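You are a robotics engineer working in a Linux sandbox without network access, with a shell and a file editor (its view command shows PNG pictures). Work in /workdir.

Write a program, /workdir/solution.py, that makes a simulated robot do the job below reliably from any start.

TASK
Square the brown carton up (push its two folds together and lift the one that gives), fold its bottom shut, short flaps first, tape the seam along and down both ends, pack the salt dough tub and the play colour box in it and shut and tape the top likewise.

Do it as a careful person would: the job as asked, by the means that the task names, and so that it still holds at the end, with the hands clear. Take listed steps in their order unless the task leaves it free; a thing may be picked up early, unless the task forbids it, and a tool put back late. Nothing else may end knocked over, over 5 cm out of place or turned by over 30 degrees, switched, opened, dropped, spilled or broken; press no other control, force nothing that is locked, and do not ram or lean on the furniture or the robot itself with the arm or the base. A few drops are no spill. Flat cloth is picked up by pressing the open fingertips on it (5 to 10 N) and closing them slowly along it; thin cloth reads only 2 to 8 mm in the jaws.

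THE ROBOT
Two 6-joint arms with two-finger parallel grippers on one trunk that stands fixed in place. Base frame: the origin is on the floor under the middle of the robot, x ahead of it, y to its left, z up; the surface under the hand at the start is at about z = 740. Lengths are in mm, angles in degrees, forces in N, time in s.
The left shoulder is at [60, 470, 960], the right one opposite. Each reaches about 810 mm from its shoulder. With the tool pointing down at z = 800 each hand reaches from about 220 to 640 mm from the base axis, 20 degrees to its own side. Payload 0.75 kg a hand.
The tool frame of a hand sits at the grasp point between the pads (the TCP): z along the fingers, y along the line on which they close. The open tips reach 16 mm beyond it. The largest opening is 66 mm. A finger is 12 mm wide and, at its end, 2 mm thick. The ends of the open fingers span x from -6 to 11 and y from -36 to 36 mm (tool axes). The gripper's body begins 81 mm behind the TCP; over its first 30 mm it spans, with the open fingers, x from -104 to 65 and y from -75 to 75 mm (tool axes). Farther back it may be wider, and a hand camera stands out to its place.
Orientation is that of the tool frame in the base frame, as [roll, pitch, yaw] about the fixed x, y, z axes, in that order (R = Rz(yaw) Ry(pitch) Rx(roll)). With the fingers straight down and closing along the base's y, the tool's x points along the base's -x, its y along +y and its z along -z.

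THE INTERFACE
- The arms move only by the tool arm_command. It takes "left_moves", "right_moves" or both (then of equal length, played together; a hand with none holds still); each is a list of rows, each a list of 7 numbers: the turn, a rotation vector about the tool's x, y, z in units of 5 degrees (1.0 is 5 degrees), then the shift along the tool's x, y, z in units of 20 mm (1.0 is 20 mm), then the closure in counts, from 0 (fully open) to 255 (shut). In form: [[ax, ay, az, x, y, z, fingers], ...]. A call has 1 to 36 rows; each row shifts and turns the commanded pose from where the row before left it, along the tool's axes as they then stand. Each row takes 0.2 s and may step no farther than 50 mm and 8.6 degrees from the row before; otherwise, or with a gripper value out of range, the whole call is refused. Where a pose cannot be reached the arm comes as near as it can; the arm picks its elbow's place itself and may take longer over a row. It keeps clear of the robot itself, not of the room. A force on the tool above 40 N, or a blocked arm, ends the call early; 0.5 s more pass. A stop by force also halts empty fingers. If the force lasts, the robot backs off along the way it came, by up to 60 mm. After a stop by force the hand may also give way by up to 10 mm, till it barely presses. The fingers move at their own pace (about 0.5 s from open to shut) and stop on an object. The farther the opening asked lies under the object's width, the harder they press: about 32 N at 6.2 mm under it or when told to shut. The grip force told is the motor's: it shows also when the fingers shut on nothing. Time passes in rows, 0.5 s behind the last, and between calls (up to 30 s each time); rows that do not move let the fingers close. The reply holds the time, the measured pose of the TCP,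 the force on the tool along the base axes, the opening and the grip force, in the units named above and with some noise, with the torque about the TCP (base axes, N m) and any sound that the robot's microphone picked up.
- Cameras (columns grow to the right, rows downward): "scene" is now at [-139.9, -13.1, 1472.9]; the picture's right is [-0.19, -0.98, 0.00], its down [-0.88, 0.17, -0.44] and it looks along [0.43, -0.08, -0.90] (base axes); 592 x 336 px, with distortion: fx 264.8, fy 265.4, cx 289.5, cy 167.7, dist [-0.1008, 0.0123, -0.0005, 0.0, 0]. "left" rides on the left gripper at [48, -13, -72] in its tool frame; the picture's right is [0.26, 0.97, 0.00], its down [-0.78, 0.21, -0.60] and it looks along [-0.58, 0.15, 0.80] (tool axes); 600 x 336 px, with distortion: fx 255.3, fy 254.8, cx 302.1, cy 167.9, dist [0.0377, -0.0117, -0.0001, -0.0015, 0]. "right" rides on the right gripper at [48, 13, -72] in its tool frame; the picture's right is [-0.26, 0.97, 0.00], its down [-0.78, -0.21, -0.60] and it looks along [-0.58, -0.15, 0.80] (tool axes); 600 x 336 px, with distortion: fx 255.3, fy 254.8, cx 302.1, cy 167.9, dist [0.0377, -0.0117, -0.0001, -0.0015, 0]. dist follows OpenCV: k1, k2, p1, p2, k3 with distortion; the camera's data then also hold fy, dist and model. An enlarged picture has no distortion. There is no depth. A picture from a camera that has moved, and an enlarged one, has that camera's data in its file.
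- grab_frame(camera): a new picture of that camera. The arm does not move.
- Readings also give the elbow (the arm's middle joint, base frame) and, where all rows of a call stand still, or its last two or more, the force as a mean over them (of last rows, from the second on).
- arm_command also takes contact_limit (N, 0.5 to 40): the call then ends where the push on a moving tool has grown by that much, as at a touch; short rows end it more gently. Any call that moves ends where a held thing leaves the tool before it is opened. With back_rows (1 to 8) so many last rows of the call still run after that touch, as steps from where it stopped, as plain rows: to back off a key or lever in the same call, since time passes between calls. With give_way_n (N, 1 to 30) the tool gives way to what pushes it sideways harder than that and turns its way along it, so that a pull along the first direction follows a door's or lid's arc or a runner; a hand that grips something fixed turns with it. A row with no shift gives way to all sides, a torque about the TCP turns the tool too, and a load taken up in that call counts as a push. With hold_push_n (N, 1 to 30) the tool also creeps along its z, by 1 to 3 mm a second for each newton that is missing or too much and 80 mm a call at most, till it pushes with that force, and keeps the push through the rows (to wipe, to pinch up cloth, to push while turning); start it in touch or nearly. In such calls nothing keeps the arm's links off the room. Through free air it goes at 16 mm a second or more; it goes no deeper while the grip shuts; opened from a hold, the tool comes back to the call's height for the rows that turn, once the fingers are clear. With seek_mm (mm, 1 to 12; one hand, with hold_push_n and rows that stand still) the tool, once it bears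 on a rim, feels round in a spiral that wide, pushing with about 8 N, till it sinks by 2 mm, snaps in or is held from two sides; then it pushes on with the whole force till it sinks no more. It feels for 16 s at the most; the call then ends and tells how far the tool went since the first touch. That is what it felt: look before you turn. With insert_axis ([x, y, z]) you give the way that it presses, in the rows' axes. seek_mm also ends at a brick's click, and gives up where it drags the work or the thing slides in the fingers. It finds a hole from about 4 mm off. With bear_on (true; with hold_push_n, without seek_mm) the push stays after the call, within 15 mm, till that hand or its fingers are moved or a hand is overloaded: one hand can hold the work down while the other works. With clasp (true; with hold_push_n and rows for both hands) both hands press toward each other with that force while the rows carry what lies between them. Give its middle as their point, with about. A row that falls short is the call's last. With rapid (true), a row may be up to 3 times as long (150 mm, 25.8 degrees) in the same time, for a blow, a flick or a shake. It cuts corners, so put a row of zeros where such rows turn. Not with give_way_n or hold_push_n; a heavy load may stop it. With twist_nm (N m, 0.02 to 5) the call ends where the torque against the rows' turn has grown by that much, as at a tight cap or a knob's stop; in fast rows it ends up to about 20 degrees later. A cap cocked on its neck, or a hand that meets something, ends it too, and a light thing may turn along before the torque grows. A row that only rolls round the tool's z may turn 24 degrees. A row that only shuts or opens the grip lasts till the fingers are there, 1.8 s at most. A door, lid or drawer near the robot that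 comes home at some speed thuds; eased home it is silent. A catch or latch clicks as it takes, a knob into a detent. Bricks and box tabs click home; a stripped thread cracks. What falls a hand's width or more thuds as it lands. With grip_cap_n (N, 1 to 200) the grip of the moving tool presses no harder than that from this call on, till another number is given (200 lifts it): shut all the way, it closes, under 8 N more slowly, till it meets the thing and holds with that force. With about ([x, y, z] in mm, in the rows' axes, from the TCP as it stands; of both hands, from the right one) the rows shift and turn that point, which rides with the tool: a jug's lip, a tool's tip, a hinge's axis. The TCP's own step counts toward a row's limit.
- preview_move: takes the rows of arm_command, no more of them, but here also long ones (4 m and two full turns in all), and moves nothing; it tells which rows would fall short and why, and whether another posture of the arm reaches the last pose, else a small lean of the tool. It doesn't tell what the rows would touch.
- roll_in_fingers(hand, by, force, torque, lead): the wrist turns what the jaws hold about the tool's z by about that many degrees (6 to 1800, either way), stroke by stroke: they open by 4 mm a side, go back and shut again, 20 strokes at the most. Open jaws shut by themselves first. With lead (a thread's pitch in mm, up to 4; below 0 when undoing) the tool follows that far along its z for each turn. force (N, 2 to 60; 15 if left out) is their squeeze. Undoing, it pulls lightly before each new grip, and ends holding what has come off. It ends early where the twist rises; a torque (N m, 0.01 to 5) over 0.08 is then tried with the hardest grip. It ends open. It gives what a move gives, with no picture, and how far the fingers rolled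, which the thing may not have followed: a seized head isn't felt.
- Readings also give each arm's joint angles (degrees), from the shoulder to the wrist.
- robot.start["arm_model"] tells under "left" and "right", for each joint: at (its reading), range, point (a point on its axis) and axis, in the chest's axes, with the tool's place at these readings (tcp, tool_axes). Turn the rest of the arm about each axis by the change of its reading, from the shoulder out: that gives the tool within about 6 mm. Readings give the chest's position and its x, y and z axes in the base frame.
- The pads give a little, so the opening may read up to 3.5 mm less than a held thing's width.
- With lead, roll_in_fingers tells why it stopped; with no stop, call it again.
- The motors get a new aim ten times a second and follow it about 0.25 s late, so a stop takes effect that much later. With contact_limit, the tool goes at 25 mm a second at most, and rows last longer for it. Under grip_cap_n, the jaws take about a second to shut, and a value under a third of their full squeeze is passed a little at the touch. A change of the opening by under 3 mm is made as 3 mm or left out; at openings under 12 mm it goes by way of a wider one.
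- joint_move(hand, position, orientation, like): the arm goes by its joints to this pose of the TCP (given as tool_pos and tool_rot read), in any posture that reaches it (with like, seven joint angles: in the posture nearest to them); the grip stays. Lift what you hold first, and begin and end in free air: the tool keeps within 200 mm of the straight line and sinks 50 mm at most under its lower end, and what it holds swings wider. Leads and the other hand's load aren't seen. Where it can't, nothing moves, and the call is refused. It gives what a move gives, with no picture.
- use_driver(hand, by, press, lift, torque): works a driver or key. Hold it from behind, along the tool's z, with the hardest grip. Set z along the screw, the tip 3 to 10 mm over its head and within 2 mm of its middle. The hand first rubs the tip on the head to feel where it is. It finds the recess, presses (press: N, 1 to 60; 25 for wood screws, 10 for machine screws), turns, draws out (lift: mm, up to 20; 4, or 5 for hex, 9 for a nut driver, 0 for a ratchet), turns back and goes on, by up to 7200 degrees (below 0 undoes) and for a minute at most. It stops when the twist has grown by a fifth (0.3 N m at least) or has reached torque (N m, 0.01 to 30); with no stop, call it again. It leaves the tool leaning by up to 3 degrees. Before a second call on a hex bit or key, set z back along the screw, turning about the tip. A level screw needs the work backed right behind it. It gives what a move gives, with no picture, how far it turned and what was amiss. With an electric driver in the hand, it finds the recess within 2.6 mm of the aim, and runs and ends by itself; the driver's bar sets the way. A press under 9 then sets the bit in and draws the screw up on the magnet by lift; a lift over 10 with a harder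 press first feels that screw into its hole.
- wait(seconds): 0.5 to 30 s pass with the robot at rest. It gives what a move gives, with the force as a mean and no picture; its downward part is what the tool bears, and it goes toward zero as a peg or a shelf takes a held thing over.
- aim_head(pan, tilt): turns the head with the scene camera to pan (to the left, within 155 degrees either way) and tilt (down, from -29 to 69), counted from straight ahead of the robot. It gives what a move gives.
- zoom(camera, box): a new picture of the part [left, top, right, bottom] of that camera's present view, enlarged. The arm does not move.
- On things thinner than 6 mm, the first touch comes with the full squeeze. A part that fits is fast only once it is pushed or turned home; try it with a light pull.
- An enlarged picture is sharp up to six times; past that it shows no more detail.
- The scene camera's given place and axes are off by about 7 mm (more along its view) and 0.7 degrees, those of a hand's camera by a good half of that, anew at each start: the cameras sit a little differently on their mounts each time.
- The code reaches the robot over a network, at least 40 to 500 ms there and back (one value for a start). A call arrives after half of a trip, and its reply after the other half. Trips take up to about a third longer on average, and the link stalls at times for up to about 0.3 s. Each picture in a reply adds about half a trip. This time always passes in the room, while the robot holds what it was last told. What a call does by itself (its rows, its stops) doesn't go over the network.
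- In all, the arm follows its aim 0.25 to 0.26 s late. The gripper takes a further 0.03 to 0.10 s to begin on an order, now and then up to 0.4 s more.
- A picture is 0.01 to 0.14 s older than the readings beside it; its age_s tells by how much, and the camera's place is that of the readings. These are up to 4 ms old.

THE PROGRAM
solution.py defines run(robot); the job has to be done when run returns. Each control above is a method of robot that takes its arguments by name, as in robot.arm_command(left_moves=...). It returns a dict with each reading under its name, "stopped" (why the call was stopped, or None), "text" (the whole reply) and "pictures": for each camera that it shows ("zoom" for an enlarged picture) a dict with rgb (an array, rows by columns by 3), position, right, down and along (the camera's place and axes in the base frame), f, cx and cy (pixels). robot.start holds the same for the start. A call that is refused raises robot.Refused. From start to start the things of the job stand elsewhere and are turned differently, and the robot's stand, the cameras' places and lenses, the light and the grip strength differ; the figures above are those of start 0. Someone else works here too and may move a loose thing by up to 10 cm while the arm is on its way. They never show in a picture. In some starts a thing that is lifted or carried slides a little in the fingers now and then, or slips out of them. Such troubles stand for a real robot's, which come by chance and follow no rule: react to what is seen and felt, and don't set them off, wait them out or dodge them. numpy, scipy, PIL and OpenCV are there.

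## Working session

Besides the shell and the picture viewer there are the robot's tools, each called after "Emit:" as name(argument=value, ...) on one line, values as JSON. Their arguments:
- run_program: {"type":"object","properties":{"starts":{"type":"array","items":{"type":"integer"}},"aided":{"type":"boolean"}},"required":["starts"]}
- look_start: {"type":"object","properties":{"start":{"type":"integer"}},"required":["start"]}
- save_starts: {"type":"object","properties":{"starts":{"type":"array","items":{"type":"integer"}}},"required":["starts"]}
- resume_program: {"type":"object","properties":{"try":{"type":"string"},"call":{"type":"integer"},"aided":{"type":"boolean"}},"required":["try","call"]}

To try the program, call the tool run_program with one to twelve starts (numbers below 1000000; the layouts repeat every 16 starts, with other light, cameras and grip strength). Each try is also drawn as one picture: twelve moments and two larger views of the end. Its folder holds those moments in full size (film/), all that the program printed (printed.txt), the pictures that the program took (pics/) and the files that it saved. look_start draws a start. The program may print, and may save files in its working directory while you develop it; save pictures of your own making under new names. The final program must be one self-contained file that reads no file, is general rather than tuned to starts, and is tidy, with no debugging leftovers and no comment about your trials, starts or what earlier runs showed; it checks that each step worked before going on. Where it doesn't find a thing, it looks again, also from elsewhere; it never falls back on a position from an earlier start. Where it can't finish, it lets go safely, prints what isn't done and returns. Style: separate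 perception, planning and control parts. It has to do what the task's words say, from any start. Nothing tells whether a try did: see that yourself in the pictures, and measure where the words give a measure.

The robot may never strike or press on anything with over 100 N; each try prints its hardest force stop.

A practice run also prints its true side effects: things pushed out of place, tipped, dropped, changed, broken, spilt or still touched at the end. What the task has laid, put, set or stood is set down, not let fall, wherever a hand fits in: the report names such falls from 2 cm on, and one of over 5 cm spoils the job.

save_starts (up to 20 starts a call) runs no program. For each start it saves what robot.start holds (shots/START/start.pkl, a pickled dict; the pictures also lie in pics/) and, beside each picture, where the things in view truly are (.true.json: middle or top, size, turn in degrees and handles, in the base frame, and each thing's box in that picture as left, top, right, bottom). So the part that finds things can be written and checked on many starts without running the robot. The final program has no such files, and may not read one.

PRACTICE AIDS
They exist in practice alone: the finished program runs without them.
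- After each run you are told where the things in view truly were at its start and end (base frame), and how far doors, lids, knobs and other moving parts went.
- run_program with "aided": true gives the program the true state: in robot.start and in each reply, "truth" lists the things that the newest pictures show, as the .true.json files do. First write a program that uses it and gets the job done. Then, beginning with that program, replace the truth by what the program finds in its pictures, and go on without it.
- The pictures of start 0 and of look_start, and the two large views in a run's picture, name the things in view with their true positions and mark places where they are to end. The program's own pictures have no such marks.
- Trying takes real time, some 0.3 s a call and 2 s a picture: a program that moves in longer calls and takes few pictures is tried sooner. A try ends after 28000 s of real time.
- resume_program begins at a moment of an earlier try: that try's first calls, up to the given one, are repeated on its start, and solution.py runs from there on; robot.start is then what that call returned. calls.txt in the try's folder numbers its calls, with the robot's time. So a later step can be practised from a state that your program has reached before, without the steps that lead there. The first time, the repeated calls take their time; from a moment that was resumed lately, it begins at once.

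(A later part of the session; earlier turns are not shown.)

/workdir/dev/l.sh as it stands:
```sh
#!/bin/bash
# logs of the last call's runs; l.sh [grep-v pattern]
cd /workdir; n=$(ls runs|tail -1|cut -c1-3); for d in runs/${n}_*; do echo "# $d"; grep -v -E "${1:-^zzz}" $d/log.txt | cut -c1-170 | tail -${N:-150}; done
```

```bash
cd /workdir && dev/l.sh '^   ! .*heard' | cut -c1-160
```

```text
# runs/130_start7
   285 see gun S [ 524.4 -368.1   14.4]  err [-2.6 -5.1 -2.6]
   287 see gun H [ 527.1 -368.3   15.5]  err [ 0.1 -5.3 -1.5]
   held tip[-51. -18.  -5.] beta 46 play -0 twist -0
   G true tip[-39. -18.  -1.] beta 44 play 0 twist -5 op 21.8 q [  8.  -3.  94.   0.  89. -38.]
303 aim[-190 70 0 0 0] est[-191 2 69] F[3 -9] M0.12/0.06 dq[0 0 0] | true[-195 4 77] lean -0 side -2 box[8 -3 -2] 136 b44
304 aim[-130 -5 -18 0 0] est[-132 2 -6] F[1 -1] M-0.04/-0.05 dq[0 0 0] | true[-136 3 3] lean -19 side -2 box[8 -3 -2] 136 b44
306 aim[-116 -5 -18 4 0] est[-110 -1 -5] F[-11 -5] M-0.47/-0.79 dq[0 0 1] | true[-116 0 2] lean -20 side -2 box[8 -3 -2] 136 b44
307 aim[-110 -2 -18 7 0] est[-104 0 -3] F[-11 -3] M-0.97/-1.33 dq[-1 0 3] rip | true[-117 6 -0] lean -18 side -3 box[8 -3 -2] 136 b44
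308 aim[-108 30 -18 7 0] est[-100 0 28] F[-7 -10] M-0.87/-1.33 dq[0 0 2] rip | true[-116 -5 29] lean -17 side -1 box[8 -3 -2] 136 b46
309 aim[-102 41 -18 6 0] est[-100 1 39] F[-6 -11] M-0.84/-1.15 dq[-1 0 2] rip | true[-116 -3 40] lean -16 side -1 box[8 -3 -2] 136 b46
310 aim[-102 45 -18 6 0] est[-100 1 43] F[-7 -10] M-0.86/-1.15 dq[-1 0 2] | true[-116 -3 45] lean -16 side -1 box[8 -3 -2] 136 b46
311 aim[-102 49 -18 6 0] est[-97 -1 51] F[-6 -6] M-0.73/-1.15 dq[-1 0 2] rip | true[-114 6 52] lean -16 side -2 box[8 -3 -2] 136 b44
312 aim[-102 53 -18 6 0] est[-91 -3 58] F[-5 -6] M-0.40/-1.15 dq[0 0 3] | true[-109 -11 60] lean -17 side 1 box[9 -3 -2] 136 b47
313 aim[-108 63 -14 3 0] est[-93 -3 64] F[-2 -9] M0.11/-0.60 dq[1 0 1] | true[-104 -7 67] lean -14 side -0 box[8 -3 -2] 136 b46
314 aim[-96 67 -8 1 0] est[-89 -1 65] F[-5 -1] M0.10/-0.19 dq[1 0 0] | true[-99 -9 70] lean -8 side 0 box[8 -3 -2] 136 b47
315 aim[-96 61 -3 0 4] est[-96 2 56] F[-5 1] M0.09/0.21 dq[0 0 -1] | true[-103 1 62] lean -3 side -1 box[8 -3 -2] 136 b46
316 aim[-95 61 8 1 12] est[-107 10 44] F[-7 -0] M-0.58/-0.07 dq[0 0 -1] rip | true[-115 6 49] lean 9 side -2 box[8 -3 -2] 136 b46
317 aim[-60 47 8 2 12] est[-91 13 28] F[-11 -0] M-1.38/-0.35 dq[-2 0 -1] | true[-116 9 35] lean 16 side -2 box[8 -3 -2] 136 b47
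318 aim[-30 47 8 2 12] est[-74 12 28] F[-14 -4] M-1.81/-0.39 dq[-2 0 -2] | true[-116 30 38] lean 22 side -7 box[10 -3 -2] 136 b42
324 aim[10 47 8 2 12] est[6 10 29] F[-5 -9] M-0.38/-0.27 dq[0 0 0] | true[-115 62 32] lean 8 side -6 box[129 -33 -2] 140 b43
325 aim[50 47 14 2 12] est[56 11 29] F[-6 -7] M-0.05/-0.45 dq[1 0 1] | true[-121 62 31] lean 14 side -0 box[151 -80 -1] 116 b43
326 aim[80 47 26 2 11] est[89 10 30] F[-8 -7] M0.03/-0.80 dq[2 0 2] | true[-130 70 33] lean 23 side 11 box[154 -113 -1] 100 b43
327 aim[84 47 44 2 7] est[92 4 35] F[-11 -6] M0.16/-0.86 dq[1 0 2] | true[-132 70 36] lean 34 side 22 box[154 -121 0] 97 b43
328 aim[88 47 58 2 7] est[93 2 37] F[-12 -2] M-0.23/-1.02 dq[1 0 2] | true[-134 71 37] lean 42 side 29 box[154 -124 -1] 96 b43
329 aim[102 47 58 2 8] est[117 5 29] F[-12 -5] M0.23/-1.16 dq[2 0 3] | true[-134 85 29] lean 37 side 34 box[151 -137 0] 89 b43
330 aim[116 49 60 1 0] est[123 4 44] F[-11 -6] M0.53/0.20 dq[1 0 0] | true[-128 89 44] lean 38 side 36 box[151 -137 0] 89 b43
331 aim[120 40 60 0 0] est[124 3 36] F[-12 -5] M0.47/0.33 dq[1 0 -1] | true[-128 88 36] lean 39 side 36 box[151 -137 0] 89 b43
335 aim[114 42 60 -3 0] est[99 -5 45] F[13 -6] M0.49/0.72 dq[0 0 -1] | true[-143 71 42] lean 40 side 35 box[150 -141 0] 88 b42
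336 aim[97 48 60 -6 0] est[74 -4 53] F[13 -5] M0.38/1.09 dq[0 0 -2] | true[-159 50 50] lean 41 side 35 box[151 -140 0] 88 b42
337 aim[72 52 60 -6 0] est[49 -4 57] F[11 -5] M0.36/1.09 dq[0 0 -2] | true[-176 31 54] lean 41 side 35 box[151 -140 0] 88 b42
338 aim[116 49 60 1 0] est[118 -3 53] F[-12 -6] M0.38/0.20 dq[0 0 0] | true[-131 84 48] lean 37 side 36 box[151 -140 0] 88 b42
339 aim[120 34 60 0 0] est[119 -2 37] F[1 -1] M0.11/0.33 dq[0 0 0] | true[-132 85 33] lean 38 side 36 box[151 -140 0] 88 b42
342 aim[114 36 60 -3 0] est[101 -2 36] F[14 -5] M0.38/0.72 dq[0 0 -1] | true[-144 71 34] lean 40 side 36 box[151 -140 0] 88 b42
343 aim[99 42 60 -6 0] est[79 -1 44] F[14 -6] M0.45/1.09 dq[0 0 -2] | true[-160 56 42] lean 42 side 35 box[151 -140 0] 88 b42
344 aim[77 46 60 -6 0] est[54 -0 48] F[13 -5] M0.35/1.08 dq[0 0 -2] | true[-176 40 44] lean 42 side 34 box[151 -140 0] 88 b41
345 aim[116 49 60 1 0] est[120 0 51] F[-12 -6] M0.39/0.20 dq[0 0 0] | true[-132 86 48] lean 38 side 37 box[151 -140 0] 88 b42
346 aim[120 28 60 0 0] est[121 -0 28] F[0 -1] M0.21/0.33 dq[0 0 0] | true[-132 88 25] lean 39 side 36 box[151 -140 0] 88 b42
350 aim[114 30 60 -3 0] est[106 -0 29] F[10 -7] M0.47/0.72 dq[0 0 -1] | true[-141 78 25] lean 40 side 35 box[150 -139 1] 88 b42
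351 aim[104 36 60 -6 0] est[82 -1 38] F[13 -5] M0.44/1.09 dq[0 1 -2] | true[-157 59 36] lean 42 side 34 box[151 -140 0] 88 b42
352 aim[80 40 60 -6 0] est[59 1 43] F[12 -5] M0.34/1.09 dq[0 1 -2] | true[-173 43 40] lean 42 side 34 box[151 -140 0] 88 b42
353 aim[116 49 60 1 0] est[120 -0 51] F[-13 -5] M0.37/0.20 dq[0 0 0] | true[-133 87 47] lean 38 side 36 box[151 -140 0] 88 b42
354 aim[94 25 60 -6 0] est[72 -1 28] F[13 -6] M0.35/1.09 dq[0 0 -2] | true[-163 52 25] lean 41 side 35 box[151 -140 0] 88 b42
355 aim[94 5 60 -6 0] est[69 -1 14] F[1 0] M0.08/1.08 dq[0 1 -2] | true[-166 50 11] lean 42 side 35 box[151 -140 0] 88 b41
356 aim[124 10 58 0 0] est[125 -1 13] F[-12 -5] M0.43/0.33 dq[0 0 0] | true[-137 90 9] lean 36 side 37 box[148 -144 0] 85 b41
357 aim[150 25 48 0 0] est[149 -1 26] F[3 -8] M0.32/0.30 dq[0 0 -1] | true[-122 108 24] lean 32 side 31 box[148 -144 0] 85 b41
358 aim[160 90 30 0 0] est[158 -1 90] F[2 -8] M0.18/0.23 dq[0 0 0] | true[-114 115 89] lean 22 side 19 box[148 -144 0] 85 b41
   361 lay_tape False []
   held tip[-57. -18.  -5.] beta 42 play -0 twist -0
   G true tip[-45. -18.  -3.] beta 41 play 0 twist -3 op 21.8 q [  8.  -3.  94.   1.  89. -38.]
   372 fit carton [355.8  83.7  97.5  30.4] ('true', array([363.6,  92. , 859. ,  86. ]))
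   373 taped False
   T taped [364  92 859  86]  t90
DONE 590.0
```

```bash
cd /workdir && wc -l src/* && ls dev
```

```text
   180 src/a_base.py
   214 src/b_control.py
   140 src/c_calibration.py
    86 src/d_things.py
   287 src/e_sight.py
   373 src/g_plan.py
   750 src/h_job.py
    13 src/z_run.py
  2043 total
b.sh
base0.py
cal_eval.py
cal_eval2.py
calib_run.py
chk.py
clasp.py
col2.py
colours.py
ctl0.py
cur.py
dbg.py
dbg2.py
ed.py
final.sh
fit2.py
fit3.py
fit_gun.py
fitcal.py
fitk.py
fric.py
hand_vox.npz
hooks.py
kin.py
l.sh
last.sh
lay.py
m.sh
mont.py
off2.py
off3.py
offline.py
packfit.py
pick_views.py
plan1.py
plan2.py
rec.py
rect.py
safe.py
slip.py
tails.py
tape2.py
tape_head.py
test_cal.py
test_cal2.py
test_cal3.py
test_find.py
views_run.py
x.sh
x_full.py
x_lift.py
x_pack.py
x_tape.py
```

```bash
cd /workdir && cat src/a_base.py src/d_things.py
```

```text
"""Square up a flat carton, shut and tape its bottom, pack it, shut and tape its top."""
from copy import copy
from itertools import combinations, product

import cv2
import numpy as np
from scipy.optimize import least_squares, minimize
from scipy.sparse import coo_matrix
from scipy.sparse.csgraph import connected_components
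from scipy.spatial.transform import Rotation

# ======================================================================== geometry

X, Y, Z = np.eye(3)
HANDS = ('left', 'right')


class Failed(Exception):
    """A step did not work and cannot be made good."""


class Stopped(Failed):
    """A move ended early: the hand met something, or lost what it held."""


def vec(*values):
    return np.array(values, float)


def unit(v):
    v = np.asarray(v, float)
    return v / np.linalg.norm(v)


def sind(a):
    return np.sin(np.radians(a))


def cosd(a):
    return np.cos(np.radians(a))


def wrap(angle, period=360.0):
    return (angle + period / 2) % period - period / 2


def turn(rotvec):
    """Rotation matrix of a rotation vector given in degrees."""
    return Rotation.from_rotvec(np.radians(np.asarray(rotvec, float))).as_matrix()


def rotvec(R):
    return np.degrees(Rotation.from_matrix(R).as_rotvec())


def frame(z, y):
    """Orientation whose z axis is z and whose y axis is as near to y as can be."""
    z = unit(z)
    y = unit(np.asarray(y, float) - z * np.dot(y, z))
    return np.column_stack([np.cross(y, z), y, z])


class Pose:
    """A rigid placement: position p in mm and orientation R."""

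    def __init__(self, p=(0, 0, 0), R=np.eye(3)):
        self.p, self.R = np.array(p, float), np.array(R, float)

    def __call__(self, *local):
        return self.p + self.R @ np.ravel(local)

    def __mul__(self, other):
        return Pose(self(other.p), self.R @ other.R)

    def __add__(self, shift):
        return Pose(self.p + np.asarray(shift, float), self.R)

    def __sub__(self, shift):
        return self + -np.asarray(shift, float)

    def inverse(self):
        return Pose(-self.R.T @ self.p, self.R.T)

    def turned(self, rotation, centre):
        R = turn(rotation)
        return Pose(centre + R @ (self.p - centre), R @ self.R)

    def toward(self, other, share):
        return Pose(self.p + (other.p - self.p) * share,
                    self.R @ turn(rotvec(self.R.T @ other.R) * share))


DOWN = frame(-Z, Y)
TIP, OUTER, INNER = vec(0, 0, 16), vec(0, -33, 16), vec(8, 33, 16)


def at(point, R, local=TIP):
    """The tool pose that puts a point of the tool at a point of the room."""
    return Pose(np.asarray(point, float) - R @ np.asarray(local, float), R)


# ======================================================================== arm model

SHOULDER = {'left': vec(60, 470, 960), 'right': vec(60, -470, 960)}
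UPPER_ARM, FOREARM, HAND, ELBOW_BEND = 305.9, 300.0, 199.7, 11.23
MIRROR = {'left': vec(-1, 1, 1, -1, 1, -1), 'right': np.ones(6)}
JOINT_LOW = vec(-175, -104, 2, -175, -105, -175)
JOINT_HIGH = vec(175, 70, 178, 175, 126, 175)
STIFFNESS = vec(85, 300, 250, 200, 200, 15) * np.pi / 180
PLAY_FIXED, PLAY_PER_LEVER = vec(0.32, 0.19, 0.55, 0.2, 0.15, 0.36), vec(0, 1.55, 0, 0, 0, 0)
SAG_PER_LEVER = vec(0, 3.05, 2.0, 4.8, 2.0, 0)
MASS_SHARES = np.array([[0, 0.35, 0, 0, 0, 0], [0, 0.25, 0.5, 0, 0, 0], [0, 0.4, 0.5, 1, 1, 0]])


def about_z(a):
    c, s = cosd(a), sind(a)
    return np.array([[c, -s, 0], [s, c, 0], [0, 0, 1]])


def about_y(a):
    c, s = cosd(a), sind(a)
    return np.array([[c, 0, s], [0, 1, 0], [-s, 0, c]])


def forward(hand, q):
    """Tool pose, joint axes and a point on each axis at the joint angles q."""
    waist = about_z(q[0])
    upper = waist @ about_y(q[1])
    fore = upper @ about_y(q[2])
    rolled = fore @ about_z(q[3])
    pitched = rolled @ about_y(q[4])
    tool = pitched @ about_z(q[5])
    base = SHOULDER[hand]
    elbow = base + upper @ vec(sind(ELBOW_BEND), 0, cosd(ELBOW_BEND)) * UPPER_ARM
    wrist = elbow + fore[:, 2] * FOREARM
    axes = np.array([Z, waist[:, 1], waist[:, 1], fore[:, 2], rolled[:, 1], tool[:, 2]])
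    return Pose(wrist + tool[:, 2] * HAND, tool), axes, np.array([base, base, elbow, wrist, wrist, wrist])


def inverse(hand, pose, near=None):
    """Joint angles for a tool pose, in the wrist posture nearest to near; None if out of reach."""
    w = pose.p - pose.R[:, 2] * HAND - SHOULDER[hand]
    cos_elbow = (w @ w - UPPER_ARM ** 2 - FOREARM ** 2) / (2 * UPPER_ARM * FOREARM)
    if abs(cos_elbow) > 1:
        return None
    elbow = np.degrees(np.arccos(cos_elbow))
    waist = np.degrees(np.arctan2(w[1], w[0]))
    shoulder = np.degrees(np.arctan2(np.hypot(w[0], w[1]), w[2])
                          - np.arctan2(FOREARM * sind(elbow), UPPER_ARM + FOREARM * cosd(elbow))) - ELBOW_BEND
    M = (about_z(waist) @ about_y(shoulder + elbow + ELBOW_BEND)).T @ pose.R
    roll, pitch, spin = np.degrees([np.arctan2(M[1, 2], M[0, 2]), np.arccos(np.clip(M[2, 2], -1, 1)),
                                    np.arctan2(M[2, 1], -M[2, 0])])
    q = vec(waist, shoulder, elbow + ELBOW_BEND, roll, pitch, spin)
    if near is None:
        return q
    flipped = vec(*q[:3], wrap(roll + 180), -pitch, wrap(spin + 180))
    return min((q, flipped), key=lambda c: np.abs(wrap(c - near)).sum())


def within_reach(hand, pose):
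    """The pose itself or, if the arm is too short for it, the nearest one that it reaches."""
    wrist = pose.p - pose.R[:, 2] * HAND - SHOULDER[hand]
    return pose - unit(wrist) * max(0, np.linalg.norm(wrist) - UPPER_ARM - FOREARM + 2.5)


def joint_margin(hand, pose, near=None):
    """Degrees left to the nearest joint limit or to the stretched elbow; below zero if out of reach."""
    q = inverse(hand, pose, near)
    if q is None:
        return -99.0
    return min((q - JOINT_LOW).min(), (JOINT_HIGH - q).min(), q[2] - ELBOW_BEND - 8)


def yielding(hand, q, push, twist=np.zeros(3)):
    """How far each joint trails its command: by load, when the tool exerts push (N) and twist (N m), and by friction."""
    pose, axes, points = forward(hand, q)
    moment = lambda place, force: np.einsum('ij,ij->i', axes, np.cross((place - points) / 1000, force))
    masses = points[2], points[3], points[3] + pose.R[:, 2] * 100
    lever = sum(share * moment(place, -Z) for share, place in zip(MASS_SHARES, masses))
    return (moment(pose.p, push) + axes @ twist) / STIFFNESS - SAG_PER_LEVER * lever, PLAY_FIXED + PLAY_PER_LEVER * np.abs(lever)


# ======================================================================== the things' shapes

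TABLE = 740.0
LENGTH, WIDTH, HEIGHT, FLAP, BOARD = 200.0, 140.0, 96.0, 70.0, 3.5
LONG_CREASE, SHORT_CREASE = 380.0, 260.0
TUB_RADIUS, TUB_HEIGHT, BOX_SIZE = 28.0, 63.0, vec(95, 45, 50)
ROLLER, ROLLER_RADIUS = vec(141.5, -50.5, 0), 12.0


def block(low, high):
    return np.array([[x, y, z] for x in (low[0], high[0]) for y in (low[1], high[1]) for z in (low[2], high[2])], float)


def cylinder(x, y, radius, low, high):
    return np.array([[x + radius * cosd(a), y + radius * sind(a), z] for a in range(0, 360, 15) for z in (low, high)])


def placed(pose, solids):
    return [solid @ pose.R.T + pose.p for solid in solids]


def upright(x, y, yaw=0.0, z=TABLE):
    return Pose((x, y, z), about_z(yaw))


def heading(pose):
    return np.degrees(np.arctan2(pose.R[1, 0], pose.R[0, 0]))


def close_to(one, other, distance, angle):
    return np.linalg.norm((one.p - other.p)[:2]) < distance and abs(wrap(heading(one) - heading(other))) < angle


class Thing:
    """A thing that lies on the table: its body, and the coloured parts that it is known by."""

    def __init__(self, name, body, colours, marks, anchor, symmetry, zone, printed=False):
        self.name, self.body, self.colours, self.marks = name, body, colours, marks or body
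        self.anchor, self.symmetry, self.zone, self.printed = vec(*anchor), symmetry, zone, printed


TUB = Thing('salt dough tub', [cylinder(0, 0, TUB_RADIUS, 0, TUB_HEIGHT)], ['purple'],
            [cylinder(0, 0, TUB_RADIUS, TUB_HEIGHT - 9, TUB_HEIGHT)], (0, 0, 60), None, 'left')
BOX = Thing('play colour box', [block(BOX_SIZE * (-0.5, -0.5, 0), BOX_SIZE * (0.5, 0.5, 1))], ['yellow'],
            None, (0, 0, 28), 180, 'left', printed=True)
FLAT_CARTON = Thing('brown carton', [block((-118, -240, 3), (118, 100, 9))], ['card'], None, (0, -70, 6), 180, 'middle')
GUN_MIDDLE, GUN_WEIGHT = 29.0, 4.5
GUN_HANDLE, GUN_TOE, GUN_CENTRE = vec(-50, -18, -5), vec(150, -18, -29), vec(15, -5, -3)
GUN_RED = [block((-154, -28, -16), (-31, -8, 16)), cylinder(35, 10, 35.5, 25, 28)]
GUN_ROLL = [cylinder(35, 10, 52, -24, 26)]
GUN_TAPE = [np.vstack([cylinder(*ROLLER[:2], ROLLER_RADIUS, -24, 24), [(80, 35, -24), (80, 35, 24)]])]
GUN_NOSE = [block((80, -63, -29), (154, -26, 25))]
GUN = Thing('tape gun', placed(Pose(GUN_MIDDLE * Z), GUN_RED + GUN_ROLL + GUN_NOSE), ['red'],
            placed(Pose(GUN_MIDDLE * Z), GUN_RED), (-93, -18, 33), 360, 'right')


def lying_tube(angle):
    """The carton on its front wall, its side walls raised by angle, in the flat carton's frame."""
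    up, out = vec(0, -cosd(angle), sind(angle)), vec(0, sind(angle), cosd(angle)) * BOARD
    left, right = vec(0, LENGTH / 2, BOARD), vec(0, -LENGTH / 2, BOARD)
    section = [left - BOARD * Z, left + out, right - BOARD * Z, right - out]
    section += [point + WIDTH * up for point in (left + BOARD * Z, left + out, right + BOARD * Z, right - out)]
    return [np.array([point + x * X for point in section for x in (-HEIGHT / 2 - FLAP, HEIGHT / 2 + FLAP)])]


OPEN_END, CREASED_END, SHUT_END = (0, 0), (25, 0), (90, 90)


def carton_parts(upper, lower, skew=0.0):
    """The standing carton's walls and flaps about its middle; upper and lower are the short and the long flaps' angles."""
    parts = []
    for yaw in (0, 90, 180, 270):
        long = yaw % 180 > 0
        out, half, crease = (WIDTH / 2, LENGTH / 2, HEIGHT / 2 + 1) if long else (LENGTH / 2, WIDTH / 2, HEIGHT / 2 - 3)
        side = [block((out, -half - 1, -crease), (out + BOARD, half + 1, crease))]
        for end, angles in ((1, upper), (-1, lower)):
            flap = block((0, 3 - half, 0), (BOARD, half - 3, FLAP)) @ about_y(-angles[long]).T
            side.append((flap + (out, 0, crease)) * (1, 1, end))
        parts += [part @ about_z(yaw).T for part in side]
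    return [part + np.outer(part[:, 1], X) * sind(skew) for part in parts]


LID, RIM = HEIGHT / 2 + 3, HEIGHT / 2 + 1 + FLAP
HALF_SIZE = vec(LENGTH / 2 + BOARD, WIDTH / 2 + BOARD, LID)
```

```bash
cd /workdir && cat src/b_control.py
```

```text
# ======================================================================== control

OPEN, SHUT = 0, 255
RESTING_FORCE, SINKING_FORCE = vec(0, 0, -1.7), 4.5


def closure(opening):
    return int(SHUT * (1 - opening / 66))


class Load:
    """What a hand carries: its weight, and in the tool frame its centre of mass and the point at which it bears on the work."""

    def __init__(self, weight=0.0, centre=(0, 0, 0), point=(0, 0, 0)):
        self.weight, self.centre, self.point = weight * Z, vec(*centre), vec(*point)

    def wrench(self, R, push):
        """The force and the twist that the tool must exert to carry the load and make it push."""
        return push + self.weight, (np.cross(R @ self.point, push) + np.cross(R @ self.centre, self.weight)) / 1000


class Arm:
    """What the program knows of one arm: its aim, its command and the play in its joints."""

    load = Load()

    def __init__(self, hand, reading):
        self.hand, self.zero = hand, np.zeros(6)
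        self.read(reading)
        self.closure, self.push = OPEN if self.opening > 60 else SHUT, np.zeros(3)
        self.rebase()

    def read(self, reading):
        get = lambda name: np.array(reading[f'{self.hand}_{name}'], float)
        told = Pose(get('tool_pos'), Rotation.from_euler('xyz', get('tool_rot'), degrees=True).as_matrix())
        self.force, self.opening = get('wrist_force'), float(get('opening'))
        self.q = get('joint angles')[[0, 1, 3, 4, 5, 6]] * MIRROR[self.hand] + self.zero
        self.pose = forward(self.hand, self.q)[0] * self.told(self.q).inverse() * told

    def told(self, q):
        """The pose that the motors tell, and must be told, when the joints truly stand at q."""
        return forward(self.hand, q - self.zero)[0]

    def yielding(self, q):
        return yielding(self.hand, q, *self.load.wrench(forward(self.hand, q)[0].R, self.push))

    def felt_command(self):
        """Where the command must stand, to judge by the measured pose and the motors' force."""
        q = self.measured_joints()
        return self.told(q + yielding(self.hand, q, RESTING_FORCE - self.force)[0])

    def measured_joints(self):
        q = inverse(self.hand, self.pose, self.q)
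        return self.q if q is None else q

    def rebase(self, command=None):
        """Aim at the measured pose, after the robot has set its command by itself."""
        self.aim, self.q_aim, self.trim = self.pose, self.measured_joints(), np.zeros(6)
        self.command, self.unsure = command or self.felt_command(), command is None
        lead, friction = self.yielding(self.q_aim)
        q = inverse(self.hand, self.command, self.q_aim)
        self.play = np.zeros(6) if q is None else np.clip(wrap(q + self.zero - self.q_aim - lead) / friction, -1, 1)

    def row_to(self, aim):
        """One row that brings the tool to aim, allowing for load and friction in the joints."""
        q = inverse(self.hand, within_reach(self.hand, aim), self.q_aim)
        self.play = np.clip(self.play + wrap(q - self.q_aim) / 0.15, -1, 1)
        self.aim, self.q_aim = aim, q
        lead, friction = self.yielding(q)
        return self.row(self.told(q + lead + friction * self.play + self.trim))

    def row(self, command):
        """The row that takes the command there, or as far that way as a row may go."""
        step = self.command.inverse() * command
        shift, spin = step.p, rotvec(step.R)
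        shift = shift * min(1, 49.5 / max(np.linalg.norm(shift), 1e-9))
        spin = spin * min(1, 8.5 / max(np.linalg.norm(spin), 1e-9))
        self.command = self.command * Pose(shift, turn(spin))
        return [*map(float, spin / 5), *map(float, shift / 20), int(self.closure)]

    def point(self, local=TIP):
        return self.pose(local)


class Rig:
    """The robot's two arms and its cameras."""

    def __init__(self, robot):
        self.robot = robot
        self.arms = {hand: Arm(hand, robot.start) for hand in HANDS}
        self.left, self.right = self.arms['left'], self.arms['right']
        self.reply = self.readings = robot.start
        self.heard = ''

    def call(self, name, **arguments):
        self.reply = getattr(self.robot, name)(**arguments)
        self.heard += self.reply['text'].partition('heard:')[2].partition('\n')[0]
        if 'left_tool_pos' in self.reply:
            self.readings = self.reply
            for arm in self.arms.values():
                arm.read(self.reply)
        return self.reply

    def set_zeros(self, calibration):
        for hand, arm in self.arms.items():
            arm.zero = calibration.joints(hand)
            arm.read(self.readings)
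            arm.rebase(arm.command)

    def swing(self, arm, pose):
        """Go to a pose by the joints, through free air."""
        q = inverse(arm.hand, within_reach(arm.hand, pose))
        command = arm.told(q + arm.yielding(q)[0])
        self.call('joint_move', hand=arm.hand, position=command.p.tolist(),
                  orientation=Rotation.from_matrix(command.R).as_euler('xyz', degrees=True).tolist(),
                  like=np.insert(q * MIRROR[arm.hand], 2, 0).tolist())
        if self.reply['stopped']:
            self.recover(arm)
            raise Stopped('a swing was stopped')
        arm.rebase(command)

    def move(self, paths, step=30.0, spin=6.0, ease=True, **options):
        """Lead one arm or both through lists of poses, in step with each other."""
        paths = {arm: [path] if isinstance(path, Pose) else list(path) for arm, path in paths.items()}
        legs = max(len(path) for path in paths.values())
        last = {arm: arm.aim for arm in paths}
        moments = []
        for leg in range(legs):
            goal = {arm: path[min(leg, len(path) - 1)] for arm, path in paths.items()}
            length = max(max(np.linalg.norm(goal[arm].p - last[arm].p) / step,
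                             np.linalg.norm(rotvec(last[arm].R.T @ goal[arm].R)) / spin) for arm in paths)
            count = max(1, int(np.ceil(length - 1e-6)))
            shares = list(np.arange(1, count + 1) / count)
            if ease and leg == legs - 1 and length * step / count > 12:
                shares.insert(-1, 1 - 0.2 / count)
            moments += [{arm: last[arm].toward(goal[arm], share) for arm in paths} for share in shares]
            last = goal
        for first in range(0, len(moments), 36):
            self.play(moments[first:first + 36], **options)

    def travel(self, goals, **options):
        """Go straight to far poses, each wrist turning the way round that its joints allow."""
        paths = {}
        for arm, goal in goals.items():
            q = inverse(arm.hand, within_reach(arm.hand, goal))
            paths[arm] = [at(arm.aim(TIP) + (goal(TIP) - arm.aim(TIP)) * share,
                             forward(arm.hand, arm.q_aim + (q - arm.q_aim) * share)[0].R) for share in (1 / 3, 2 / 3, 1)]
        self.move(paths, **options)

    def play(self, moments, **options):
        """Send one call's worth of aims."""
        rows = {f'{arm.hand}_moves': [arm.row_to(moment[arm]) for moment in moments] for arm in moments[0]}
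        reply = self.call('arm_command', **rows, **options)
        if reply['stopped']:
            self.recover(*moments[0])
            raise Stopped(reply['stopped'])
        for arm in moments[0]:
            if f'{arm.hand} hand out of reach' in reply['text']:
                arm.rebase()

    def recover(self, *moved):
        """Take up the commands again after a stop. A hand that was only holding something down presses again."""
        others_reset = "row's line" not in self.reply['stopped']
        for arm in self.arms.values():
            aim = arm.aim
            if arm in moved or others_reset:
                arm.rebase()
            if arm not in moved and others_reset and arm.push.any():
                self.call('arm_command', **{f'{arm.hand}_moves': [arm.row_to(aim) for _ in range(2)]})

    def resync(self, arm):
        """In free air, tell the arm its command anew if a stop has left that uncertain."""
        if arm.unsure:
            self.swing(arm, arm.aim)

    def settle(self, *arms, within=1.5, tries=3):
        """Trim the joints till the tool rests where it is aimed."""
        for _ in range(tries):
            off = [arm for arm in arms if np.linalg.norm(arm.point() - arm.aim(TIP)) > within]
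            if not off:
                break
            for arm in off:
                error = wrap(arm.q_aim - arm.measured_joints())
                wrong = np.abs(error) > 0.07
                back = wrong & (error * arm.play < 0)
                arm.trim += np.where(wrong, error, 0)
                arm.play = np.where(back, np.sign(error) * 0.7, arm.play)
            self.play([{arm: arm.aim for arm in off}])

    def grip(self, arm, closure, **options):
        arm.closure = closure
        self.call('arm_command', **{f'{arm.hand}_moves': [[0, 0, 0, 0, 0, 0, int(closure)]]}, **options)
        return arm.opening

    def press(self, arm, push):
        """Stand still and exert this force."""
        arm.push = np.array(push, float)
        self.move({arm: [arm.aim, arm.aim]})

    def touch(self, arm, depth, force=3.5):
        """Sink straight down, by depth at the most, till the tool meets something. True if it did."""
        friction_to_come = max(0.0, SINKING_FORCE - arm.push[2] - arm.force[2])
        rows = [arm.row(arm.command - 4 * Z) for _ in range(int(np.ceil(depth / 4)))]
        stopped = self.call('arm_command', **{f'{arm.hand}_moves': rows}, contact_limit=force + friction_to_come)['stopped']
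        if not stopped:
            arm.rebase(arm.command)
        elif "row's line" in stopped:
            arm.rebase(arm.command + (arm.felt_command().p - arm.command.p) * Z)
        else:
            arm.rebase()
        arm.unsure = True
        return bool(stopped)
```

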